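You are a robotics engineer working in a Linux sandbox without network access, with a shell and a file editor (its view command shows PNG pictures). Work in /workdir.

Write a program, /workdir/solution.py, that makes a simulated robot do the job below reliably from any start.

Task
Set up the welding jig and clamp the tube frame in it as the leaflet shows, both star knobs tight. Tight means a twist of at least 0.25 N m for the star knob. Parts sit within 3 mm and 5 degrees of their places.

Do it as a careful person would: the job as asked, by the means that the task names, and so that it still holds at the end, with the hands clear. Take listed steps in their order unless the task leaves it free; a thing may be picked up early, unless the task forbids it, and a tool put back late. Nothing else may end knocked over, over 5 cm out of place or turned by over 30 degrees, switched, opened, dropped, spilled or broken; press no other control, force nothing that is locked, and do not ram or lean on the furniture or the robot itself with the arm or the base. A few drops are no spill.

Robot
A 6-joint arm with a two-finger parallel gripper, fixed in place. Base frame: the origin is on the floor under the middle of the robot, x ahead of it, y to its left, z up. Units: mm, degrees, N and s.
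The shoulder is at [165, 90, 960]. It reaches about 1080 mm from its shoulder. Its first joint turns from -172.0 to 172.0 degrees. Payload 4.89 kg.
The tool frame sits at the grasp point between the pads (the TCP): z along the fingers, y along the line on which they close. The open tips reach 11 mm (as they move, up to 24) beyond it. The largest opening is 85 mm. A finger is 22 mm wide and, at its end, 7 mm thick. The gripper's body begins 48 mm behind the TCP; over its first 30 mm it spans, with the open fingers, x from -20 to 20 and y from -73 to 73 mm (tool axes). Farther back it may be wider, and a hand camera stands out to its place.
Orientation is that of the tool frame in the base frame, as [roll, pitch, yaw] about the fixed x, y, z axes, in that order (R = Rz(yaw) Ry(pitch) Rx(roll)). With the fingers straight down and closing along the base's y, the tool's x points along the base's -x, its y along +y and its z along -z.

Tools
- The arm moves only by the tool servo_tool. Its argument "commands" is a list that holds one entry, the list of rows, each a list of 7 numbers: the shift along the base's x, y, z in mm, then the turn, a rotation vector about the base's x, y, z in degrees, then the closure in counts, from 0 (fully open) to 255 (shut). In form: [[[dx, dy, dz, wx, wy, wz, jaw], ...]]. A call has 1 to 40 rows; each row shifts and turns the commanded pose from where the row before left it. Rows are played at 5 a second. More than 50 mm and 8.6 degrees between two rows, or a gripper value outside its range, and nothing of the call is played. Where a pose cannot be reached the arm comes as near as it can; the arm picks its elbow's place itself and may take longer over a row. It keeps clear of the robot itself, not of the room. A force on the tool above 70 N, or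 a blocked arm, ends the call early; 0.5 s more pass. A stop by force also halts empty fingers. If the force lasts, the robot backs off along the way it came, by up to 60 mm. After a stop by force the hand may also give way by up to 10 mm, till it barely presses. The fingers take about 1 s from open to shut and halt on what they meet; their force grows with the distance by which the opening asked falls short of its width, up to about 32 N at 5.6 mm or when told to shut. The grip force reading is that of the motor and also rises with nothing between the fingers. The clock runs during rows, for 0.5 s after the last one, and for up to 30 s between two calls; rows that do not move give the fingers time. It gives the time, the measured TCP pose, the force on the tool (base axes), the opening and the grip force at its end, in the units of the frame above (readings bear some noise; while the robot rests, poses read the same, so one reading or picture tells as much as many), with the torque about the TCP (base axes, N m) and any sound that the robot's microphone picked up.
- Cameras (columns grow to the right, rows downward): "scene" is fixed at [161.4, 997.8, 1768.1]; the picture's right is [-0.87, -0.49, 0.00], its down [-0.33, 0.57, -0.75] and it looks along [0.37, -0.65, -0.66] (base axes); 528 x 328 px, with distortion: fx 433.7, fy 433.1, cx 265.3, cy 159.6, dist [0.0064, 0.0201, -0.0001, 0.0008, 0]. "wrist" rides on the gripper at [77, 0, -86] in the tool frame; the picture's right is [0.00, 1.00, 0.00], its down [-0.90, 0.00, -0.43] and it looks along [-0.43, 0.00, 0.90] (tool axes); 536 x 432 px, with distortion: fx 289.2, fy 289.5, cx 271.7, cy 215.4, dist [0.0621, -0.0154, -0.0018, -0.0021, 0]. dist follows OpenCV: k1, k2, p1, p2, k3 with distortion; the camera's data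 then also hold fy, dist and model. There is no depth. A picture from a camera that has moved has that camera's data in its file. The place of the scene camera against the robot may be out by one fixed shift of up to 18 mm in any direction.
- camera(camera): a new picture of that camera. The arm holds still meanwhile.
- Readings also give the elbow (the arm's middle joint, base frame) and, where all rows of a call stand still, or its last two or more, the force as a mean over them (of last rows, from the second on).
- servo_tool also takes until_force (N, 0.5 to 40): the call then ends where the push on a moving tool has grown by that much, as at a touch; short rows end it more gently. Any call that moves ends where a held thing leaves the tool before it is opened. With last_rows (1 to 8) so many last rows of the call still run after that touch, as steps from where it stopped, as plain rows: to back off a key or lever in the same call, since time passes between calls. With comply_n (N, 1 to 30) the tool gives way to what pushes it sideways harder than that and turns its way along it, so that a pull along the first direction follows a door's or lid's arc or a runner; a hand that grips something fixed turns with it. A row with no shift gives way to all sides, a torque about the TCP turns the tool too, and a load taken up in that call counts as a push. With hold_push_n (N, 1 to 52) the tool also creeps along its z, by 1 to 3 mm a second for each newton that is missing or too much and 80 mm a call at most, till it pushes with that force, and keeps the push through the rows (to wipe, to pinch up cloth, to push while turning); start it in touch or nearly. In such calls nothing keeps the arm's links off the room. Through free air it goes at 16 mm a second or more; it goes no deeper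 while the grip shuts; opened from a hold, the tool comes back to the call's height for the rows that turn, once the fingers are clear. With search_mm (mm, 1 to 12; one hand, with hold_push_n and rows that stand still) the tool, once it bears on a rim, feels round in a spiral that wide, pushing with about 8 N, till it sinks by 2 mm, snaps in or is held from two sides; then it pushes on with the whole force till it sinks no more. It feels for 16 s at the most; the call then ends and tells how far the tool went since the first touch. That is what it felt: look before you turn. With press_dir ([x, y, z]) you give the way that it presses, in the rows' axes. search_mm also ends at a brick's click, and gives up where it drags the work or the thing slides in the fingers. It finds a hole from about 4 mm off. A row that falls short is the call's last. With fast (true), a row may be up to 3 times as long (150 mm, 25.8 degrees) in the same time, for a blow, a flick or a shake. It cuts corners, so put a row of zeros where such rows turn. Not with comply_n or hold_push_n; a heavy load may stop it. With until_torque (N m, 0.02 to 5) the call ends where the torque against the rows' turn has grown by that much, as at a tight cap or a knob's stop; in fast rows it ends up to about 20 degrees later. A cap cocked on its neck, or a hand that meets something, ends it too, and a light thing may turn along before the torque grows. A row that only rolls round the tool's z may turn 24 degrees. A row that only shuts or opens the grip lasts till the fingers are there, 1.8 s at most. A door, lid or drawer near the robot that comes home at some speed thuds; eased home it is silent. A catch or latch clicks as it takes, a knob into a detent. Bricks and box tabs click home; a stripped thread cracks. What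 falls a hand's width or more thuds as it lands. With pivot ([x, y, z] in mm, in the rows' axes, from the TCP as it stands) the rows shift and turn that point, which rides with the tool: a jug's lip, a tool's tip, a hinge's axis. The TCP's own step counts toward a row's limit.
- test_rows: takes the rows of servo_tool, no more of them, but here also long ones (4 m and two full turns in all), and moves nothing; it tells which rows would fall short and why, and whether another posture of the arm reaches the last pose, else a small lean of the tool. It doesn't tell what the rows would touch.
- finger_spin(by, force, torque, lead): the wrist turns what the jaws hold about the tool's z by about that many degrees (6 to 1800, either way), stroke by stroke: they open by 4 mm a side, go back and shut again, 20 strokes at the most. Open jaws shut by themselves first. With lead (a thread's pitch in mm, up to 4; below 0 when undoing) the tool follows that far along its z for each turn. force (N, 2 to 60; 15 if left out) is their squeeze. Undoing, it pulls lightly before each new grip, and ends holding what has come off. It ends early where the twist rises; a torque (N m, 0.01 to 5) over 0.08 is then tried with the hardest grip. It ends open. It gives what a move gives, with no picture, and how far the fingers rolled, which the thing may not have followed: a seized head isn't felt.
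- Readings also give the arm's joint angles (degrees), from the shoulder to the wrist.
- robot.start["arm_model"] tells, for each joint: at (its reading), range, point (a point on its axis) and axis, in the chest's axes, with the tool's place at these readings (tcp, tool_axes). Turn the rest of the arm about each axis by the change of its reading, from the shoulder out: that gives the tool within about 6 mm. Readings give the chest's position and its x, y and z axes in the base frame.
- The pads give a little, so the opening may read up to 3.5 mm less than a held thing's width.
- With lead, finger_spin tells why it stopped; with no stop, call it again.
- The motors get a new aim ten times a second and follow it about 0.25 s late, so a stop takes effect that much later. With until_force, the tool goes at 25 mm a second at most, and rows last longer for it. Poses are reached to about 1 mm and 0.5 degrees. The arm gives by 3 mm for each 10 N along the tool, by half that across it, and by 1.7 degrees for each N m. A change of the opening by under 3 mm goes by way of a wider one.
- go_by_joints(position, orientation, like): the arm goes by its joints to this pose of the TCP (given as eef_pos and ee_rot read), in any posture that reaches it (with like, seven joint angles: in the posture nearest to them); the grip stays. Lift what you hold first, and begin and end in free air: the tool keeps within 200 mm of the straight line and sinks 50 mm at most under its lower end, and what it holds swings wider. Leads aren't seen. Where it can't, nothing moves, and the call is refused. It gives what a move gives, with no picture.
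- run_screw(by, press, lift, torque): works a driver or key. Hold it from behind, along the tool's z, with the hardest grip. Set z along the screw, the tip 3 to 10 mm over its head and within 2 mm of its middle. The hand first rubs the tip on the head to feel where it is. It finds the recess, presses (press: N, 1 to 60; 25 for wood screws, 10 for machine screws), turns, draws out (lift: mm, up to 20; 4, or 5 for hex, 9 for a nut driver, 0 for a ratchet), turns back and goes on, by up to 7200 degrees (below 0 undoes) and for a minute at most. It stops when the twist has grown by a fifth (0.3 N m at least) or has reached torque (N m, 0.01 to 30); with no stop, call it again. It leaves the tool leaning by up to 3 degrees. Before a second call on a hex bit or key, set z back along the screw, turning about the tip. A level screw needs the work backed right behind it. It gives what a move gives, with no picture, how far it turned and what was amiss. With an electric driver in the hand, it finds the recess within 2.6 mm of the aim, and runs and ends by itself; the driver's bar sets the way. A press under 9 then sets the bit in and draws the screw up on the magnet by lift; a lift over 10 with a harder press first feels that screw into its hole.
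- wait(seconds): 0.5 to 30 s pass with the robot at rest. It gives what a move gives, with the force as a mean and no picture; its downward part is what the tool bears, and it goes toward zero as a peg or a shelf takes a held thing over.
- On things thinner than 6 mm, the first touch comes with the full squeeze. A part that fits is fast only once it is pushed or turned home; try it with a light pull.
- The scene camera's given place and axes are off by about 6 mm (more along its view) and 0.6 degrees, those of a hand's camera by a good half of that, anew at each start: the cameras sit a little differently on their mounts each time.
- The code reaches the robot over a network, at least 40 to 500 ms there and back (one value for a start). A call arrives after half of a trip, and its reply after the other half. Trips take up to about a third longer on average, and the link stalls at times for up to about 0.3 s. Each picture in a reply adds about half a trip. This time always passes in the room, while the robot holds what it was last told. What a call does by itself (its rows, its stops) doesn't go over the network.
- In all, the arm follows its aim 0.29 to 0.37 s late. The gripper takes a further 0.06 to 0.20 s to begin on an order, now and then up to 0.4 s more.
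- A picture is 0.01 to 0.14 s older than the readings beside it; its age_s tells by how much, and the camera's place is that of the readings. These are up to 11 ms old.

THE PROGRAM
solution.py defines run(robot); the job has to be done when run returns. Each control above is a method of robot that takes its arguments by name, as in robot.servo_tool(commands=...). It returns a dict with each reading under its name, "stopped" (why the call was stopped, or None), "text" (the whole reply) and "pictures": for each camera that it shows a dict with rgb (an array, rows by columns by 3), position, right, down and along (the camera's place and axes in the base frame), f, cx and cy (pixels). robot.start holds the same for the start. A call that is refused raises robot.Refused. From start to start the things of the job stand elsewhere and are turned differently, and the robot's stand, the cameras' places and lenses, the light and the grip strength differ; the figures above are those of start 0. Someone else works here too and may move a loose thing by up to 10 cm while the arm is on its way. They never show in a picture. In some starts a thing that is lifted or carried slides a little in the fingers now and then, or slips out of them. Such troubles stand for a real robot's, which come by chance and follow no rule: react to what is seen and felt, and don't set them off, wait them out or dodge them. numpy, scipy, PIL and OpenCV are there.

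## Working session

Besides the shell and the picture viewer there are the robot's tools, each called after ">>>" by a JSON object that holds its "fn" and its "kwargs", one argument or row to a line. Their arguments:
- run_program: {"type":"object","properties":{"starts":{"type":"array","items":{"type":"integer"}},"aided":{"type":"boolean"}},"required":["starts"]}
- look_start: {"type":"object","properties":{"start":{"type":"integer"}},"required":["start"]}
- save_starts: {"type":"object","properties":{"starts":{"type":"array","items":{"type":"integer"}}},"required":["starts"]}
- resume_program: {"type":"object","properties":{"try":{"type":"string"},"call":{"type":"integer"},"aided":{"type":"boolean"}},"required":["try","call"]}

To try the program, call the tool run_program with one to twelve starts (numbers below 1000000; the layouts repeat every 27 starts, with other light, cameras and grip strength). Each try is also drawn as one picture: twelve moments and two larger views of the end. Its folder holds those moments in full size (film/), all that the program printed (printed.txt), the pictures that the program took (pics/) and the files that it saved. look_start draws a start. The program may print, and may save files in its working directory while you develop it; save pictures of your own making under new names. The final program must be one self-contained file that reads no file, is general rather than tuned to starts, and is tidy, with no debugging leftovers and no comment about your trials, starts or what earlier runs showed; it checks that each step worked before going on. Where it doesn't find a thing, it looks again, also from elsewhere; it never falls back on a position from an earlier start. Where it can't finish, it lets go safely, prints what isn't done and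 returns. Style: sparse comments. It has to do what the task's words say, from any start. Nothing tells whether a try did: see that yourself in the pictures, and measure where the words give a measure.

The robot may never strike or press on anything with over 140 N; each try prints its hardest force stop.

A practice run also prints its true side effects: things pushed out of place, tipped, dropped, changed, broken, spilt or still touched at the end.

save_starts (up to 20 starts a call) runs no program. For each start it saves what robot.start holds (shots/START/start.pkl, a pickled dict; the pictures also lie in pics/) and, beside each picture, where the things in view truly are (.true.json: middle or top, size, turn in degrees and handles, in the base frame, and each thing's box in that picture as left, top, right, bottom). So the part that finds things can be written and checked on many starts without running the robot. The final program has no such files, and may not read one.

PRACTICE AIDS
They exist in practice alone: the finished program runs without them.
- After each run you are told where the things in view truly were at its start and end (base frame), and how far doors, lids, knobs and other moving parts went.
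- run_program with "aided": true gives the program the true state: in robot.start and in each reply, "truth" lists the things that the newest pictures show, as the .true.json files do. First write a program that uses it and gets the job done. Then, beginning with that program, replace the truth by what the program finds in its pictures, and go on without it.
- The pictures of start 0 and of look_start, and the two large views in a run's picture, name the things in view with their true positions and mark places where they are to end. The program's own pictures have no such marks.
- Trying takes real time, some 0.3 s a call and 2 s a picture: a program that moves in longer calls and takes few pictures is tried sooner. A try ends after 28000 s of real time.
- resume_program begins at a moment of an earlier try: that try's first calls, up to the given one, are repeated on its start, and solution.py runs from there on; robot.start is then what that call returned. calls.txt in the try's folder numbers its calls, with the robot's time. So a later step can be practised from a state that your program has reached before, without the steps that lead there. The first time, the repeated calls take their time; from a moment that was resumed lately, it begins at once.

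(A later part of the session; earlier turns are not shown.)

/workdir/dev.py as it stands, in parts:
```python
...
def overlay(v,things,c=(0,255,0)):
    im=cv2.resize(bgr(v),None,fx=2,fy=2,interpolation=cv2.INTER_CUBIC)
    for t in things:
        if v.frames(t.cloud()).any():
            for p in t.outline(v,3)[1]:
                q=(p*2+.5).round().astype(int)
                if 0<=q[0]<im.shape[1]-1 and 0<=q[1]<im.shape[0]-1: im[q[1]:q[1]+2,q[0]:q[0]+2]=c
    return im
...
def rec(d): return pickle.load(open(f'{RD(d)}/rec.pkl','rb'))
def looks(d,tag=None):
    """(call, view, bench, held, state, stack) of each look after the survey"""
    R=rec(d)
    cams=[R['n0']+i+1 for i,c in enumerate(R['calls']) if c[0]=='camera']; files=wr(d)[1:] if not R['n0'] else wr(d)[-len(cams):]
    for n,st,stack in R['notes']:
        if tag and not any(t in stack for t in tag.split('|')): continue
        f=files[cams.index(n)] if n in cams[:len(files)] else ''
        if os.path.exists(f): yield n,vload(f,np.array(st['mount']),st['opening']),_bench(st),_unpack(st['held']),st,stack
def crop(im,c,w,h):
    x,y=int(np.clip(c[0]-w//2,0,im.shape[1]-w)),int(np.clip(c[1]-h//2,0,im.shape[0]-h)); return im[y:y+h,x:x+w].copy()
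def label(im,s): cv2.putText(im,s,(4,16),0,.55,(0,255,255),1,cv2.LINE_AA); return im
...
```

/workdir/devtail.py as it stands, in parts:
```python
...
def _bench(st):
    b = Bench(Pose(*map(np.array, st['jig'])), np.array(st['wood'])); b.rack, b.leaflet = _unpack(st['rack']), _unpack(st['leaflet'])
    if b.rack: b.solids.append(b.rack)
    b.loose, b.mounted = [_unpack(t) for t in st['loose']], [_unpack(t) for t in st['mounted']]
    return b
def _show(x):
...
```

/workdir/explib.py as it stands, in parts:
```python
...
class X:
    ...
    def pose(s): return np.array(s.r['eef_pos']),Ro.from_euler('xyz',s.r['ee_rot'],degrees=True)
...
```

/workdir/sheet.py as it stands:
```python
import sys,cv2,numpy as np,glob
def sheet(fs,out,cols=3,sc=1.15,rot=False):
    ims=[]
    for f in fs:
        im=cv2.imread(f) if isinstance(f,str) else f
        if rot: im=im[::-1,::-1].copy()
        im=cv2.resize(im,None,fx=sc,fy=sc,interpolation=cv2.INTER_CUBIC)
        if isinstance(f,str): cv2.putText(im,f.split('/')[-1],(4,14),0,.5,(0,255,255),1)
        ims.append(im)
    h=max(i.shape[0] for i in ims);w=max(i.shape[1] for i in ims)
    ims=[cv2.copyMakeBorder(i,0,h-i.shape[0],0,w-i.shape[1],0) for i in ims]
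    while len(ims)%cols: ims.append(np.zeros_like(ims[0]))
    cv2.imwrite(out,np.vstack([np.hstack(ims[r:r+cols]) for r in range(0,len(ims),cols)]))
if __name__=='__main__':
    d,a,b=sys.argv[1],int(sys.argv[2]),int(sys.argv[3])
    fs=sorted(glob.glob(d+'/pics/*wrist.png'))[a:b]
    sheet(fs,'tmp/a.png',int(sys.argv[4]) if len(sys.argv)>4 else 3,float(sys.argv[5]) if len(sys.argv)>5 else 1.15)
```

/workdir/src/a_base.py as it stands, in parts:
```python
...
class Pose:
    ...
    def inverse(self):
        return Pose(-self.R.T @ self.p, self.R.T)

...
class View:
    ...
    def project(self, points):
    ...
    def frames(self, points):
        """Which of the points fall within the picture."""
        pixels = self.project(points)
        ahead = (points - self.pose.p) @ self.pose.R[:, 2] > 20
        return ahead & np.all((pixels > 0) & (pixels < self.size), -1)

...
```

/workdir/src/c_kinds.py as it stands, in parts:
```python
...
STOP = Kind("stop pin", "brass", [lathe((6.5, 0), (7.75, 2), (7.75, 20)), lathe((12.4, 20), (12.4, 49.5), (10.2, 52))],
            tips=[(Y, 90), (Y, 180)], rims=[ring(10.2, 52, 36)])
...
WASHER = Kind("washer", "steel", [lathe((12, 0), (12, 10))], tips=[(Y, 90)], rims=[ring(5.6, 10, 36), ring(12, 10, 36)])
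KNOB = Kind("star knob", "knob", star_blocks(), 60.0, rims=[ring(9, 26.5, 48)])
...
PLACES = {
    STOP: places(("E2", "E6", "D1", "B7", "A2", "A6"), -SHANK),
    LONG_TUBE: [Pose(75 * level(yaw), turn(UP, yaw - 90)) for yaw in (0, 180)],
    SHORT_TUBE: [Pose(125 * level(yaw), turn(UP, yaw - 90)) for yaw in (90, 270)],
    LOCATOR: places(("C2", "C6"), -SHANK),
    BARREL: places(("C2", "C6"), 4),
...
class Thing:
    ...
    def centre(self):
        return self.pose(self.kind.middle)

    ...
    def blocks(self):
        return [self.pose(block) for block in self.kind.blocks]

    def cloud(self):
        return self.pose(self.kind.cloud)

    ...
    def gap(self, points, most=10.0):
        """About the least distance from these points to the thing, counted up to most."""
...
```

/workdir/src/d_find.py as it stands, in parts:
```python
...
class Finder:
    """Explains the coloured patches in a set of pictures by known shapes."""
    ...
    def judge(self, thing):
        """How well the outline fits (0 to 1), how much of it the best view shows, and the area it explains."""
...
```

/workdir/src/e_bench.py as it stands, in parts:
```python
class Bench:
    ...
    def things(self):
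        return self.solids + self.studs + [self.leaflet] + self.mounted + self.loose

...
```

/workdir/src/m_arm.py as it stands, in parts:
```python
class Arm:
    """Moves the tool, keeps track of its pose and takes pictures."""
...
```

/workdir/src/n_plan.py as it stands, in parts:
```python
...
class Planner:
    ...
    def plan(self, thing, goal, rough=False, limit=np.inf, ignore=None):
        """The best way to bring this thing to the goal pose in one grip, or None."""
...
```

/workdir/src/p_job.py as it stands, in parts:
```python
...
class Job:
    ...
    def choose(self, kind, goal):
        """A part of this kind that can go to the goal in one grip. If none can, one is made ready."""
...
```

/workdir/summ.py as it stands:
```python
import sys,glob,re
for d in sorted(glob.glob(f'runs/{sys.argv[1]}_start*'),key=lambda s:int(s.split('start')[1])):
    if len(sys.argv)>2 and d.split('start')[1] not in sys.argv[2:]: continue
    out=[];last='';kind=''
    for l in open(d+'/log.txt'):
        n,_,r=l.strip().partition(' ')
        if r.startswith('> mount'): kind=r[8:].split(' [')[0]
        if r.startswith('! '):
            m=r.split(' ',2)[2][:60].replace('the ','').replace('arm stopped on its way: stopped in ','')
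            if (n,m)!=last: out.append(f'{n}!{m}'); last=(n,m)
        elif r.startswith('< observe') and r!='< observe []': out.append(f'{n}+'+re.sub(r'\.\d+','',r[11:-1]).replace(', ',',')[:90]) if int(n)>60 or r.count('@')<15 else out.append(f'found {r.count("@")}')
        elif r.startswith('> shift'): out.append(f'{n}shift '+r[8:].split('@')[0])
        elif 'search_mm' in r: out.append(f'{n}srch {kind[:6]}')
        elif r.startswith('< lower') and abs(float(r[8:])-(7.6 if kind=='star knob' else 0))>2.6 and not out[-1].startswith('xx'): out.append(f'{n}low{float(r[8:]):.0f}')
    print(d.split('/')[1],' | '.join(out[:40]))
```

```bash
cd /workdir
python summ.py 012; python summ.py 011; for d in 012_start5 012_start6 012_start9 011_start0; do echo $d; grep -n -B6 "left the tool" runs/$d/log.txt | cut -c1-190 | head -24; done
```

```text
012_start2 found 20 | 107low18 | 108srch stop p | 130low19 | 131srch stop p | 395low14 | 396srch bridge | 421low14 | 422srch bridge | 463shift star knob | 475low0 | 502shift star knob | 516low-0
012_start3 found 20
012_start4 found 21 | 198+long tube@[744,436,752] | 198!long tube is no longer where it was | 235+short tube@[658,580,752] | 235!short tube is no longer where it was | 237+short tube@[658,580,752] | 237!short tube is no longer where it was | 239+short tube@[658,579,752] | 239!short tube is no longer where it was | 241+short tube@[658,580,752] | 241!short tube is no longer where it was | 243+short tube@[658,580,752] | 243!short tube is no longer where it was
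012_start5 found 20 | 71!row 8: held thing | 74+stop pin@[716,-343,752]ax[-0,-0,0] | 155shift bridge clamp | 173shift bridge clamp | 190shift bridge clamp | 204shift bridge clamp | 225shift bridge clamp | 243shift bridge clamp | 265!no stop pin can be gripped | 265shift bridge clamp | 284shift bridge clamp | 305shift bridge clamp | 327shift bridge clamp | 343shift bridge clamp | 358shift bridge clamp | 373!no stop pin can be gripped | 373shift bridge clamp | 391shift bridge clamp | 410shift bridge clamp | 429shift bridge clamp | 447shift bridge clamp | 465shift bridge clamp | 487!no stop pin can be gripped | 487shift bridge clamp | 505shift bridge clamp | 525shift bridge clamp | 540shift bridge clamp | 557shift bridge clamp | 574shift bridge clamp | 591!no stop pin can be gripped | 591shift bridge clamp | 609shift bridge clamp | 628shift bridge clamp | 647shift bridge clamp | 665shift bridge clamp | 684shift bridge clamp | 704!no stop pin can be gripped
012_start6 found 20 | 61low18 | 62srch stop p | 75!row 7: held thing | 79+stop pin@[424,-540,766] | 133low17 | 134srch stop p | 300shift short tube | 304+short tube@[964,-113,752] | 304!short tube is no longer where it was | 320low4 | 352low19 | 353srch locati | 510!no star knob is to be seen | 593!no star knob is to be seen
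012_start7 found 20 | 130shift stop pin | 141low24 | 144shift stop pin | 146+stop pin@[642,97,752]ax[-1,-0,0] | 146!stop pin is no longer where it was | 146shift stop pin | 153!fingers missed stop pin | 153shift stop pin | 160!fingers missed stop pin | 160shift stop pin | 167!fingers missed stop pin | 167shift stop pin | 174!fingers missed stop pin
012_start8 found 20 | 54low17 | 55srch stop p | 116low18 | 117srch stop p | 404low14 | 405srch bridge | 454shift star knob | 475shift star knob | 496shift star knob | 513shift star knob | 532shift star knob | 548shift star knob | 566!no washer can be gripped | 566shift star knob | 581shift star knob | 599shift star knob | 616shift star knob | 633shift star knob | 649shift star knob | 667!no washer can be gripped | 667shift star knob | 685shift star knob | 702shift star knob | 722shift star knob | 739shift star knob | 757shift star knob | 777!no washer can be gripped | 777shift star knob | 794shift star knob | 811shift star knob | 831shift star knob | 851shift star knob | 867shift star knob | 886!no washer can be gripped | 886shift star knob | 906shift star knob | 924shift star knob | 941shift star knob | 960shift star knob
012_start9 found 20 | 66!row 9: held thing | 70+stop pin@[800,-347,766] | 122low21 | 123srch stop p | 218!row 9: held thing | 221+long tube@[744,247,752] | 221shift long tube | 224+long tube@[754,245,752] | 224!long tube is no longer where it was | 224shift long tube | 226+long tube@[753,245,752] | 226!long tube is no longer where it was | 226shift long tube | 228+long tube@[753,245,752] | 228!long tube is no longer where it was | 228shift long tube | 230+long tube@[753,245,752] | 230!long tube is no longer where it was
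012_start10 found 21 | 76!stop pin is no longer where it was | 78+stop pin@[565,-376,766] | 80!stop pin is no longer where it was | 82+stop pin@[566,-376,766] | 84!stop pin is no longer where it was | 86+stop pin@[565,-376,766] | 154!long tube is no longer where it was | 164+long tube@[726,238,753] | 166!long tube is no longer where it was | 176+long tube@[727,238,753] | 178!long tube is no longer where it was | 188+long tube@[726,238,753] | 190!long tube is no longer where it was | 200+long tube@[727,238,753] | 202!long tube is no longer where it was
012_start12 found 20 | 81low18 | 82srch stop p | 143low18 | 144srch stop p | 280+short tube@[742,543,752] | 280!short tube is no longer where it was | 282+short tube@[742,544,752] | 282!short tube is no longer where it was | 284+short tube@[742,544,752] | 284!short tube is no longer where it was | 286+short tube@[742,544,752] | 286!short tube is no longer where it was | 288+short tube@[742,544,752] | 288!short tube is no longer where it was
012_start17 found 20 | 210shift long tube | 357shift locating pin | 369!fingers missed locating pin | 369shift locating pin | 381!fingers missed locating pin | 381shift locating pin | 383+locating pin@[762,-288,750]ax[-0,-0,-0],locating pin@[688,-424,750]ax[-0,-0,-0] | 383!locating pin is no longer where it was | 383shift bridge clamp | 403shift bridge clamp | 426shift locating pin | 525low30 | 526srch bridge | 551low14 | 552srch bridge | 594low17 | 595srch washer
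012_start22 found 20 | 138shift hinge barrel | 158shift stop pin | 178shift stop pin | 252+long tube@[239,567,752] | 252!long tube is no longer where it was | 286+short tube@[76,608,752] | 286!short tube is no longer where it was | 288+short tube@[75,608,752] | 288!short tube is no longer where it was | 290+short tube@[76,608,752] | 290!short tube is no longer where it was | 292+short tube@[76,608,752] | 292!short tube is no longer where it was | 294+short tube@[76,608,752] | 294!short tube is no longer where it was
011_start0 found 20 | 105low18 | 106srch stop p | 137!row 10: held thin
011_start1 found 20 | 395low14 | 396srch bridge
012_start5
91-66 servo n2 d[-0.4, -0.4, -0.6] j138  -> t125 [736.3, -311.0, 790.4] [-179.5, -0.3, 149.7] F[-0.3, -0.5, 0.3] M[0.0, 0.0, -0.03] o39.2 
92-67 servo n2 d[0.5, -0.8, 0.4] j138  -> t126 [736.4, -312.4, 790.6] [179.9, 0.2, 150.2] F[-0.6, -0.6, -0.3] M[-0.02, 0.02, 0.02] o39.2 
93-68 servo n2 d[0.4, 0.6, 0.2] j138  -> t128 [737.1, -311.4, 790.4] [180.0, -0.3, 149.7] F[-0.1, 1.3, -0.6] M[0.02, -0.02, 0.01] o39.2 
94-69 servo n2 d[-0.3, -0.4, 0.4] j138  -> t128 [738.0, -311.7, 791.5] [-180.0, 0.2, 150.2] F[0.4, 0.3, 0.0] M[-0.01, 0.01, -0.04] o39.2 
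95-70 servo n2 d[0.0, 0.0, 0.0] j253  -> t130 [738.0, -311.7, 791.5] [-180.0, 0.2, 150.2] F[0.8, -0.5, 1.7] M[0.01, -0.03, -0.01] o24.9 
96-70 < take plan(c0.4 l0 o39,33)
97:71 servo n13 d[111.5, 161.5, 51.3] j253  -> t132 [766.0, -268.6, 896.0] [179.9, 0.2, 154.4] F[0.4, 2.1, 0.0] M[-0.21, 0.08, 0.01] o0.0 stopped in row 8: the held thing left the tool; the 
98:71 ! mount the arm stopped on its way: stopped in row 8: the held thing left the tool; the commanded pose is now the measured one
012_start6
95-71 < observe []
96-71 > grip stop pin@[425.9, -541.2, 766.3] plan(c0.4 l0 o39,33)
97-72 servo n3 d[-0.3, -1.0, 0.3] j138  -> t164 [425.2, -539.6, 864.2] [179.8, -0.2, 105.1] F[-0.3, 0.1, -0.4] M[0.03, 0.01, 0.01] o39.7 
98-73 servo n15 d[0.2, -0.9, -74.7] j138 until_force=6 -> t168 [425.9, -541.7, 789.7] [179.8, -0.2, 105.1] F[0.0, 1.4, 0.2] M[-0.01, 0.01, -0.01] o39.1 
99-74 servo n2 d[0.0, 0.0, 0.0] j253  -> t170 [425.9, -541.7, 789.8] [179.9, 0.3, 105.1] F[0.0, -1.4, -0.5] M[-0.01, -0.01, -0.03] o24.6 
100-74 < take plan(c0.4 l0 o39,33)
101:75 servo n14 d[174.7, 152.9, 52.0] j253  -> t172 [447.9, -518.5, 895.5] [-179.8, 0.0, 108.6] F[1.5, 0.9, 0.8] M[-0.12, 0.14, -0.02] o0.0 stopped in row 7: the held thing left the tool; t
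102:75 ! mount the arm stopped on its way: stopped in row 7: the held thing left the tool; the commanded pose is now the measured one
012_start9
86-61 > grip stop pin@[802.3, -346.6, 766.0] plan(c0.4 l0 o39,33)
87-62 servo n3 d[-0.9, 0.1, 0.5] j138  -> t125 [803.0, -346.8, 863.8] [179.9, 0.0, 150.0] F[1.3, -0.5, -0.5] M[-0.03, 0.01, -0.01] o39.2 
88-63 servo n15 d[-0.3, 0.1, -74.5] j138 until_force=6 -> t129 [801.6, -346.4, 790.1] [179.9, 0.0, 150.0] F[0.3, 0.2, 0.1] M[0.01, -0.04, -0.02] o39.2 
89-64 servo n2 d[0.8, -0.3, -0.3] j138  -> t130 [802.5, -346.7, 790.0] [179.9, 0.0, 150.0] F[0.5, -0.4, 1.0] M[-0.03, -0.02, -0.03] o39.2 
90-65 servo n2 d[0.0, 0.0, 0.0] j253  -> t132 [803.3, -347.4, 790.3] [179.9, 0.1, 150.0] F[0.2, -0.2, 1.3] M[-0.03, 0.01, -0.03] o25.1 
91-65 < take plan(c0.4 l0 o39,33)
92:66 servo n12 d[47.3, 146.7, 51.8] j253  -> t134 [827.4, -268.8, 894.6] [179.9, 0.0, 150.1] F[0.4, 1.1, 0.0] M[-0.1, 0.02, 0.03] o0.1 stopped in row 9: the held thing left the tool; the co
93:66 ! mount the arm stopped on its way: stopped in row 9: the held thing left the tool; the commanded pose is now the measured one
--
362-213 servo n15 d[-0.6, 0.1, -74.8] j137 until_force=6 -> t378 [748.6, 201.4, 768.5] [-179.8, 0.0, -179.0] F[-0.3, -0.6, 0.3] M[-0.01, -0.01, 0.02] o38.7 
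363-214 servo n2 d[0.3, -1.5, -0.7] j137  -> t379 [749.1, 199.7, 768.4] [179.5, -0.2, -179.0] F[0.8, 0.1, -0.5] M[-0.01, 0.02, -0.03] o38.7 
364-215 servo n2 d[-0.2, 0.2, -0.6] j137  -> t380 [749.2, 199.8, 766.9] [-179.8, 0.0, -179.5] F[0.0, -0.2, -0.2] M[0.01, 0.0, -0.02] o38.7 
365-216 servo n2 d[-0.3, 0.1, 0.9] j137  -> t381 [749.2, 199.8, 767.8] [-179.8, 0.0, -179.0] F[-0.4, -0.1, -0.1] M[0.01, 0.02, 0.0] o38.7 
366-217 servo n2 d[0.0, 0.0, 0.0] j253  -> t383 [749.2, 199.7, 767.9] [179.8, 0.3, -179.0] F[0.6, 1.4, 0.0] M[-0.02, -0.25, 0.01] o24.8 
367-217 < take plan(c1.7 l0 o39,33)
368:218 servo n17 d[-71.9, -299.8, 84.0] j253  -> t385 [732.3, 132.7, 874.2] [179.7, 0.3, -158.9] F[0.3, -0.3, 0.5] M[0.07, 0.02, 0.0] o0.1 stopped in row 9: the held thing left the tool; th
369:218 ! mount the arm stopped on its way: stopped in row 9: the held thing left the tool; the commanded pose is now the measured one
011_start0
200-132 servo n3 d[-0.3, -0.2, -0.1] j138  -> t224 [595.7, -516.0, 866.5] [-179.8, -0.2, 120.3] F[1.0, 0.2, 0.0] M[0.03, 0.0, 0.02] o39.5 
201-133 servo n16 d[-0.3, -0.1, -75.5] j138 until_force=6 -> t228 [596.8, -515.6, 791.4] [-179.8, 0.2, 119.8] F[0.2, 0.8, -0.4] M[-0.01, 0.01, 0.01] o39.2 
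202-134 servo n2 d[-1.8, -0.6, -0.8] j138  -> t229 [595.0, -517.0, 790.2] [179.8, -0.2, 120.1] F[-0.1, 1.5, 0.5] M[0.01, 0.03, 0.02] o39.2 
203-135 servo n2 d[0.0, 0.8, 0.4] j138  -> t230 [595.1, -516.9, 790.3] [179.8, -0.2, 120.1] F[0.3, 0.1, 0.0] M[0.03, 0.01, 0.01] o39.2 
204-136 servo n2 d[0.0, 0.0, 0.0] j253  -> t232 [595.4, -515.4, 790.6] [179.8, -0.2, 120.1] F[-0.6, 0.3, -0.1] M[0.01, 0.02, -0.02] o24.6 
205-136 < take plan(c0.4 l0 o39,33)
206:137 servo n19 d[54.7, 616.8, 47.3] j253  -> t235 [613.4, -296.4, 892.1] [-179.7, 0.2, 137.0] F[0.2, 1.9, 0.5] M[-0.19, 0.05, 0.01] o0.0 stopped in row 10: the held thing left the tool; t
207:137 ! mount the arm stopped on its way: stopped in row 10: the held thing left the tool; the commanded pose is now the measured one
--
220-    ~~~~~~~~~~~^^^^^^^^^^^^^^^^^^^^^^^^^^^^^^^^^^^^^^^^^
221-  File "solution.py", line 1260, in travel
222-    self.arm.go(*self.planner.way(goal, self.held))
223-    ~~~~~~~~~~~^^^^^^^^^^^^^^^^^^^^^^^^^^^^^^^^^^^^
224-  File "solution.py", line 937, in go
225-    raise Trouble(f"the arm stopped on its way: {why}")
226:<run_path>.Trouble: the arm stopped on its way: stopped in row 10: the held thing left the tool; the commanded pose is now the measured one
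```

```bash
cd /workdir && awk '$1>=357 && $1<=383' runs/012_start17/log.txt | cut -c1-200; echo; awk '$1>=426 && $1<=450' runs/012_start17/log.txt | cut -c1-200
```

```text
357 cam
357 < measure [locating pin@[749.5, 49.0, 785.4], 0.00]
357 > mount locating pin [749.5, -151.0, 752.4]
357 > choose locating pin [749.5, -151.0, 752.4]
357 > shift locating pin@[753.8, -285.5, 750.2]ax[-0.34, -0.93, -0.12] [626.7, 209.0, 754.2]
357 > take locating pin@[753.8, -285.5, 750.2]ax[-0.34, -0.93, -0.12] [626.7, 209.0, 754.2]
357 > inspect locating pin@[753.8, -285.5, 750.2]ax[-0.34, -0.93, -0.12] [750.1, -295.4, 852.3]
358 servo n28 d[0.3, -338.6, -49.6] j1  -> t756 [748.4, -294.5, 852.2] [179.8, 0.3, 69.8] F[-0.8, -0.5, -0.7] M[0.01, -0.04, -0.02] o84.8 
359 cam
359 < observe []
359 > grip locating pin@[753.4, -284.9, 750.2]ax[-0.34, -0.93, -0.12] plan(c12.3 l98 o25,19)
360 servo n3 d[0.4, 0.7, -0.3] j177  -> t760 [749.2, -293.6, 852.4] [179.8, 0.4, 69.9] F[-0.6, -0.3, 0.3] M[0.01, -0.03, 0.07] o26.1 
361 servo n16 d[-0.1, -0.6, -75.3] j177 until_force=6 -> t764 [749.0, -292.2, 777.0] [180.0, 0.7, 70.3] F[0.2, 0.2, -0.2] M[0.0, 0.02, -0.01] o26.1 
362 servo n2 d[0.2, -2.1, -0.3] j177  -> t765 [749.0, -294.5, 778.3] [179.8, 0.3, 69.9] F[0.2, -0.5, 0.1] M[0.01, 0.01, -0.01] o26.1 
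363 servo n2 d[0.2, 0.2, -1.6] j177  -> t766 [749.4, -293.8, 776.0] [-179.5, 0.6, 70.4] F[0.4, 0.7, 0.5] M[-0.02, -0.01, -0.04] o26.1 
364 servo n2 d[-0.2, -0.5, 0.7] j177  -> t768 [749.5, -295.2, 776.4] [179.8, 0.3, 69.9] F[0.1, -0.2, 0.4] M[0.03, -0.02, -0.01] o26.1 
365 servo n2 d[-0.3, 0.9, 0.3] j177  -> t769 [749.6, -293.9, 776.2] [-180.0, 0.8, 70.4] F[0.1, -0.1, -0.6] M[-0.03, 0.0, -0.01] o26.1 
366 servo n2 d[0.0, 0.0, 0.0] j253  -> t771 [749.8, -294.1, 779.0] [179.9, 0.8, 70.4] F[0.0, -1.5, 5.0] M[0.06, -0.02, 0.04] o0.4 
366 > withdraw 25.40
367 servo n2 d[0.0, 0.0, 0.0] j177  -> t774 [749.7, -294.1, 779.2] [-180.0, 0.8, 70.4] F[0.2, -0.3, 0.9] M[0.0, -0.02, -0.01] o26.0 
368 servo n3 d[0.1, 0.4, 30.0] j177  -> t775 [749.3, -292.8, 804.8] [-180.0, 0.8, 70.4] F[0.4, 0.3, 0.4] M[0.01, 0.01, 0.03] o26.0 
369 servo n2 d[0.2, 0.6, 45.0] j177  -> t776 [748.2, -290.4, 850.8] [-180.0, 0.8, 70.4] F[-1.0, 0.5, -0.5] M[-0.02, 0.01, -0.01] o26.0 
369 ! grip the fingers missed the locating pin
369 ! take the fingers missed the locating pin
369 ! shift the fingers missed the locating pin
369 ! choose the fingers missed the locating pin
369 ! mount the fingers missed the locating pin
369 > recover locating pin
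369 > mount locating pin [749.5, -151.0, 752.4]
369 > choose locating pin [749.5, -151.0, 752.4]
369 > shift locating pin@[753.4, -284.9, 750.2]ax[-0.34, -0.93, -0.12] [626.7, 209.0, 754.2]
369 > take locating pin@[753.4, -284.9, 750.2]ax[-0.34, -0.93, -0.12] [626.7, 209.0, 754.2]
369 > inspect locating pin@[753.4, -284.9, 750.2]ax[-0.34, -0.93, -0.12] [749.8, -294.8, 852.3]
370 servo n3 d[0.5, -2.2, 1.1] j1  -> t797 [749.4, -294.7, 851.6] [179.9, 0.4, 70.2] F[0.6, -0.6, -0.8] M[0.0, 0.0, 0.02] o84.7 
371 cam
371 < observe []
371 > grip locating pin@[753.4, -284.7, 750.2]ax[-0.33, -0.93, -0.12] plan(c12.3 l98 o25,19)
372 servo n3 d[0.1, 0.7, 0.0] j177  -> t800 [749.4, -294.7, 851.6] [179.9, 0.4, 70.2] F[0.1, 0.3, -0.3] M[0.02, -0.01, 0.01] o26.1 
373 servo n15 d[-0.2, -0.0, -74.9] j177 until_force=6 -> t804 [750.2, -293.9, 777.3] [179.9, 0.4, 70.2] F[0.7, 0.0, 0.1] M[-0.01, -0.02, 0.02] o26.1 
374 servo n2 d[-0.9, -0.2, -0.6] j177  -> t805 [749.8, -294.9, 777.4] [179.9, 0.4, 70.2] F[-0.5, -0.2, 0.4] M[-0.01, -0.03, 0.03] o26.1 
375 servo n2 d[-0.5, 0.8, -0.7] j177  -> t807 [748.7, -294.0, 777.3] [-179.9, 0.8, 70.2] F[-0.1, 0.1, 0.3] M[0.0, 0.02, 0.0] o26.1 
376 servo n2 d[0.6, -0.1, -0.6] j177  -> t808 [749.4, -294.6, 776.1] [179.9, 0.4, 70.7] F[0.6, 0.0, -0.3] M[0.01, -0.01, 0.0] o26.1 
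377 servo n2 d[-0.1, 0.5, 0.6] j177  -> t809 [749.4, -293.1, 776.3] [179.9, 0.4, 70.2] F[-0.1, -0.2, -0.1] M[0.02, 0.0, -0.01] o26.1 
378 servo n2 d[0.0, 0.0, 0.0] j253  -> t816 [749.5, -293.5, 779.2] [-179.7, 0.1, 70.2] F[-0.3, -0.1, 5.3] M[0.08, 0.03, -0.01] o0.0 
378 > withdraw 25.40
379 servo n2 d[0.0, 0.0, 0.0] j177  -> t818 [749.5, -293.5, 779.4] [-179.6, 0.2, 70.2] F[-0.2, -0.5, 0.6] M[0.02, 0.01, -0.01] o26.1 
380 servo n3 d[0.0, 0.2, 30.0] j177  -> t819 [749.0, -294.3, 806.4] [-179.7, 0.2, 70.2] F[-0.2, 0.5, -0.5] M[-0.01, 0.0, 0.03] o26.1 
381 servo n2 d[0.2, 0.2, 45.0] j177  -> t821 [748.2, -292.4, 850.3] [-179.6, 0.2, 70.2] F[-1.2, -0.6, 0.3] M[0.01, -0.04, -0.01] o26.1 
381 ! grip the fingers missed the locating pin
381 ! take the fingers missed the locating pin
381 ! shift the fingers missed the locating pin
381 ! choose the fingers missed the locating pin
381 ! mount the fingers missed the locating pin
381 > recover locating pin
381 > mount locating pin [749.5, -151.0, 752.4]
381 > choose locating pin [749.5, -151.0, 752.4]
381 > shift locating pin@[753.4, -284.7, 750.2]ax[-0.33, -0.93, -0.12] [626.7, 209.0, 754.2]
381 > take locating pin@[753.4, -284.7, 750.2]ax[-0.33, -0.93, -0.12] [626.7, 209.0, 754.2]
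381 > inspect locating pin@[753.4, -284.7, 750.2]ax[-0.33, -0.93, -0.12] [749.8, -294.6, 852.3]
382 servo n3 d[0.7, -0.6, 0.9] j1  -> t844 [750.1, -293.8, 852.1] [-179.9, 0.7, 70.2] F[0.7, 0.2, 0.1] M[-0.03, -0.02, 0.0] o85.2 
383 cam
383 < observe [locating pin@[762.5, -288.9, 750.2]ax[-0.49, -0.86, -0.12], locating pin@[688.4, -424.0, 750.2]ax[-0.01, -0.99, -0.12]]
383 ! inspect the locating pin is no longer where it was
383 ! take the locating pin is no longer where it was
383 ! shift the locating pin is no longer where it was
383 ! choose the locating pin is no longer where it was
383 ! mount the locating pin is no longer where it was
383 > recover locating pin
383 > mount locating pin [749.5, -151.0, 752.4]
383 > choose locating pin [749.5, -151.0, 752.4]
383 > shift bridge clamp@[721.5, -487.8, 746.4] [619.4, 289.0, 740.4]
383 > take bridge clamp@[721.5, -487.8, 746.4] [619.4, 289.0, 740.4]
383 > inspect bridge clamp@[721.5, -487.8, 746.4] [725.8, -463.0, 950.9]

426 servo n2 d[-0.1, 0.1, 45.0] j155  -> t953 [777.9, 250.8, 838.7] [180.0, 0.2, 150.0] F[-0.3, -0.7, 0.1] M[0.01, 0.04, -0.01] o33.5 
426 > shift locating pin@[762.9, -288.0, 750.2]ax[-0.48, -0.87, -0.12] [779.6, -331.0, 740.4]
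426 > take locating pin@[762.9, -288.0, 750.2]ax[-0.48, -0.87, -0.12] [779.6, -331.0, 740.4]
426 > inspect locating pin@[762.9, -288.0, 750.2]ax[-0.48, -0.87, -0.12] [721.1, -363.0, 811.0]
427 servo n17 d[-56.7, -613.1, -28.2] j1  -> t964 [720.0, -361.3, 807.6] [-180.0, -52.2, 60.7] F[0.0, -0.2, 0.1] M[-0.05, 0.03, 0.0] o85.2 
428 cam
428 < observe []
428 > grip locating pin@[762.5, -287.2, 750.2]ax[-0.5, -0.86, -0.12] plan(c10.5 l45 o25,19)
429 servo n3 d[-1.6, 1.4, 1.4] j177  -> t966 [718.1, -360.1, 809.8] [-180.0, -52.2, 59.8] F[-0.6, 0.5, 0.0] M[0.02, 0.0, 0.01] o26.5 
430 servo n15 d[30.2, 51.0, -45.9] j177 until_force=6 -> t970 [748.5, -310.2, 764.7] [180.0, -52.2, 59.3] F[0.7, -0.5, 0.4] M[-0.02, 0.01, -0.02] o26.2 
431 servo n2 d[0.1, 1.0, -0.5] j177  -> t972 [747.6, -308.4, 765.1] [-179.8, -51.7, 59.7] F[0.8, -0.4, 0.5] M[0.03, -0.01, 0.04] o26.2 
432 servo n2 d[1.0, -0.8, -0.9] j177  -> t973 [750.0, -309.1, 763.6] [-180.0, -52.2, 59.8] F[0.0, 0.2, -0.5] M[0.01, 0.01, 0.01] o26.2 
433 servo n2 d[-1.4, -0.1, 0.6] j177  -> t974 [748.6, -309.2, 765.0] [-180.0, -52.2, 59.3] F[0.4, 0.5, 0.4] M[-0.01, -0.02, 0.02] o26.2 
434 servo n2 d[0.0, 0.0, -0.8] j177  -> t976 [748.2, -309.3, 763.7] [-179.8, -51.7, 59.7] F[-0.4, 0.2, -0.3] M[-0.01, 0.0, 0.03] o26.2 
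435 servo n2 d[0.0, 0.0, 0.0] j253  -> t978 [748.2, -309.4, 763.8] [-179.8, -51.7, 59.7] F[-0.2, 0.1, 0.2] M[0.03, 0.04, -0.01] o11.4 
435 < take plan(c10.5 l45 o25,19)
435 > set_down plan(c10.5 l45 o25,19) [779.6, -331.0, 740.4]
436 servo n26 d[13.8, -15.9, 63.8] j253  -> t984 [761.2, -323.5, 829.2] [-179.9, 45.1, 165.5] F[0.5, -0.1, -0.4] M[0.0, 0.01, -0.02] o11.4 
436 > check_hold
437 cam
437 < seat_in_fingers [[28.9, 0.0, 53.3], [0.78, 0.83, [29.2, 0.0, 53.3]]]
437 < check_hold view
437 > lower [762.9, -326.5, 798.6] 6
438 servo n3 d[0.9, -1.0, -24.4] j253 until_force=8 -> t988 [762.2, -324.6, 803.6] [-179.9, 45.1, 165.0] F[0.3, 0.4, -0.3] M[0.01, 0.02, 0.03] o11.4 
439 servo n2 d[0.3, -0.8, 0.3] j253  -> t989 [762.2, -325.7, 804.2] [-179.9, 45.0, 165.0] F[0.4, 0.9, -0.7] M[0.01, 0.04, 0.03] o11.4 
440 servo n2 d[0.3, 0.3, -0.3] j253  -> t990 [762.2, -325.6, 804.1] [-179.9, 45.0, 165.0] F[-1.2, -0.5, -0.5] M[0.0, 0.03, 0.01] o11.4 
441 servo n2 d[0.3, 0.2, -0.2] j253  -> t992 [762.4, -325.5, 803.7] [179.8, 44.6, 165.3] F[-0.3, 0.5, -0.3] M[0.01, 0.03, 0.02] o11.4 
442 servo n2 d[0.1, 0.1, 0.2] j253  -> t993 [762.2, -325.6, 803.2] [179.5, 45.2, 164.6] F[0.4, -0.2, -0.7] M[-0.01, 0.0, -0.01] o11.4 
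443 servo n3 d[0.3, 0.2, -6.3] j253 until_force=8 -> t995 [763.0, -326.4, 798.7] [-179.8, 45.1, 165.1] F[-0.2, 0.9, 3.3] M[0.0, -0.04, 0.02] o11.4 
443 < lower 0.77
443 > withdraw 19.40
444 servo n2 d[0.0, 0.0, 0.0] j195  -> t997 [763.1, -326.4, 798.8] [-179.9, 45.0, 165.0] F[0.2, 0.5, 0.0] M[-0.04, -0.01, -0.01] o20.2 
445 servo n4 d[-20.5, 5.5, 21.2] j195  -> t999 [742.4, -319.0, 818.4] [-179.9, 45.1, 165.0] F[0.6, 0.8, 0.7] M[-0.01, 0.03, 0.03] o20.2 
446 servo n2 d[-30.8, 8.3, 31.8] j195  -> t1000 [711.6, -312.0, 849.7] [-179.9, 45.1, 165.0] F[-0.2, -0.6, -0.2] M[0.0, 0.0, -0.02] o20.2 
446 < choose locating pin@[779.6, -331.0, 773.4]
446 > take locating pin@[779.6, -331.0, 773.4] [749.5, -151.0, 752.4]
446 > inspect locating pin@[779.6, -331.0, 773.4] [776.1, -329.0, 886.4]
447 servo n9 d[64.2, -16.1, 35.7] j1  -> t1003 [776.6, -327.3, 886.8] [-179.9, 0.0, 150.0] F[-0.1, -0.3, 1.0] M[-0.02, 0.02, -0.01] o85.0 
448 cam
448 < observe []
448 > grip locating pin@[778.8, -331.8, 773.4] plan(c1.3 l0 o25,19)
449 servo n3 d[-1.2, -1.1, -0.5] j177  -> t1006 [774.9, -328.9, 885.9] [-179.9, 0.1, 150.0] F[-0.7, 0.2, 0.2] M[-0.02, 0.02, -0.03] o25.4 
450 servo n16 d[0.1, 0.1, -75.1] j177 until_force=6 -> t1010 [776.9, -327.9, 809.0] [-179.9, 0.1, 150.0] F[-0.7, -0.7, -0.3] M[0.03, 0.01, 0.02] o25.4 
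```

```bash
cd /workdir && cat > t16.py <<'E'
from dev import *
class R:
    def __init__(s,st): s.start=st
def job(d,n):
    r=rec(d); st=r['states'][n]; arm=Arm(R(r['start'])); arm.mount=np.array(st['mount']); arm.aim=Pose(*map(np.array,st['aim'])); arm.pose=arm.aim
    return Job(arm,_bench(st))
def topview(B,c,span=200,sc=2.0,marks=()):
    im=np.full((int(2*span*sc),)*2+(3,),255,np.uint8)
    for t in sorted(B.things()+list(marks),key=lambda t:t.top):
        col={'brass':(0,180,220),'red':(0,0,220),'steel':(150,150,150),'rust':(40,80,140),'knob':(120,0,160),'blue':(220,100,0),None:(60,60,60)}[t.kind.colour]
        for b in t.blocks():
            p=((c[:2]-b[:,:2])[:,::-1]+span)*sc
            h=cv2.convexHull(p.astype(np.int32))
            if t.kind.name=='hand': cv2.polylines(im,[h],True,(0,160,0),1)
            else: cv2.fillConvexPoly(im,h,col); cv2.polylines(im,[h],True,(0,0,0),1)
    return im
if __name__=='__main__':
    ims=[]
    for d,n,k in (('012_start8',454,WASHER),('012_start5',155,STOP)):
        J=job(d,n); B=J.bench
        for t in B.loose:
            if t.kind is k:
                print(d,_show(t),'jig',B.jig.inverse()(t.centre).round(), [(o.kind.name,round(t.gap(o.cloud(),60))) for o in B.things() if o is not t and t.gap(o.cloud(),60)<60])
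                p=J.planner.plan(t,B.jig@PLACES[k][sum(m.kind is k for m in B.mounted)]); print(_show(p))
                ims.append(topview(B,t.centre,120))
    cv2.imwrite('tmp/a.png',np.hstack(ims))
E
rm -f tmp/a.png; timeout 200 python -u t16.py
```

```text
Traceback (most recent call last):
  File "/workdir/t16.py", line 20, in <module>
    J=job(d,n); B=J.bench
  File "/workdir/t16.py", line 6, in job
    return Job(arm,_bench(st))
                   ^^^^^^
NameError: name '_bench' is not defined. Did you mean: 'Bench'?
```

View /workdir/tmp/a.png

```text
The path /workdir/tmp/a.png does not exist. Please provide a valid path.
```

```bash
cd /workdir && sed -i 's/^from dev import \*/from dev import *\nfrom dev import _bench,_show,_unpack/' t16.py; timeout 200 python -u t16.py
```

```text
012_start8 washer@[971.4, -476.3, 745.4] jig [ 222. -375.  -27.] []
None
012_start5 stop pin@[715.8, -343.6, 752.8]ax[-0.45, -0.89, 0.0] jig [ -34. -294.  -20.] [('rack', 2), ('bridge clamp', 37)]
None
```

View /workdir/tmp/a.png

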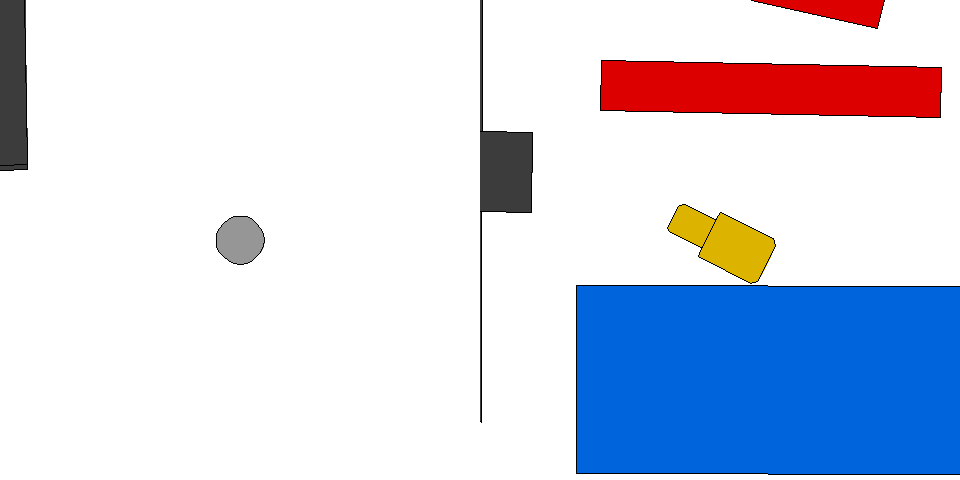

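```bash
cd /workdir && cat > t17.py <<'E'
from dev import *
from dev import _bench,_show,_unpack
d='012_start6'
prev=None; ims=[]
for n,v,B,h,st,stack in looks(d):
    k=[_show(t) for t in B.loose if t.kind is KNOB]
    if k!=prev:
        print(n,stack[-3:],k)
        if prev and len(k)<len(prev):
            pv,pB=last
            for t in pB.loose:
                if t.kind is KNOB:
                    F=Finder(pB,[pv]); print('   ',np.linalg.norm(t.centre-pv.pose.p).round(),F.judge(t))
                    c=pv.project(t.centre); ims.append(crop(overlay(pv,[t]),c*2,200,200))
    prev=k; last=(v,B)
L=[x for x in looks(d,'search') if x[0]>500][:16]
K=[t for t in _bench(rec(d)['states'][min(rec(d)['states'])]).loose if t.kind is KNOB]
for n,v,B,h,st,stack in L:
    for t in K:
        if v.frames(t.centre[None])[0]:
            print(n,_show(t),np.linalg.norm(t.centre-v.pose.p).round(),Finder(B,[v]).judge(t),Finder(B,[v],B.mounted+B.loose).judge(t)); ims.append(label(crop(overlay(v,[t]+B.loose),v.project(t.centre)*2,200,200),str(n)))
print([_show(t) for t in L[-1][2].loose])
ims=ims[:12]+[np.zeros((200,200,3),np.uint8)]*12
cv2.imwrite('tmp/a.png',np.vstack([np.hstack(ims[:6]),np.hstack(ims[6:12])]))
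E
rm -f tmp/a.png; timeout 400 python -u t17.py
```

```text
49 ['mount', 'take', 'inspect'] ['star knob@[931.3, 83.1, 753.3]', 'star knob@[880.8, 157.6, 753.3]']
108 ['step', 'mount', 'check_hold'] ['star knob@[880.8, 157.6, 753.3]', 'star knob@[931.3, 83.1, 753.3]']
129 ['step', 'mount', 'check_hold'] ['star knob@[931.3, 83.1, 753.3]', 'star knob@[880.8, 157.6, 753.3]']
187 ['mount', 'take', 'inspect'] ['star knob@[931.8, 83.2, 753.3]', 'star knob@[880.8, 157.6, 753.3]']
227 ['mount', 'take', 'inspect'] ['star knob@[880.5, 158.1, 753.3]', 'star knob@[931.5, 82.6, 753.3]']
267 ['mount', 'take', 'inspect'] ['star knob@[931.1, 83.0, 753.3]', 'star knob@[880.4, 157.9, 753.3]']
273 ['step', 'mount', 'check_hold'] ['star knob@[931.1, 83.3, 753.3]', 'star knob@[880.4, 157.9, 753.3]']
304 ['shift', 'take', 'inspect'] []
    408.0 (np.float64(0.7317073170731707), np.float64(0.7884615384615384), np.float64(756.9706735014915))
    474.0 (np.float64(0.15517241379310345), np.float64(1.0), np.float64(723.2815775871277))
527 star knob@[931.3, 83.1, 753.3] 441.0 (np.float64(1.0), np.float64(1.0), np.float64(1191.0)) (np.float64(1.0), np.float64(1.0), np.float64(1191.0))
529 star knob@[931.3, 83.1, 753.3] 333.0 (np.float64(1.0), np.float64(1.0), np.float64(1452.0)) (np.float64(1.0), np.float64(1.0), np.float64(1452.0))
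531 star knob@[931.3, 83.1, 753.3] 408.0 (np.float64(1.0), np.float64(1.0), np.float64(653.0)) (np.float64(1.0), np.float64(1.0), np.float64(653.0))
531 star knob@[880.8, 157.6, 753.3] 381.0 (np.float64(1.0), np.float64(1.0), np.float64(742.0)) (np.float64(1.0), np.float64(1.0), np.float64(742.0))
533 star knob@[931.3, 83.1, 753.3] 472.0 (np.float64(0.0), 0.0, np.float64(0.0)) (np.float64(0.0), 0.0, np.float64(0.0))
533 star knob@[880.8, 157.6, 753.3] 463.0 (np.float64(1.0), np.float64(0.9803921568627451), np.float64(802.0)) (np.float64(1.0), np.float64(0.9803921568627451), np.float64(802.0))
[]
```

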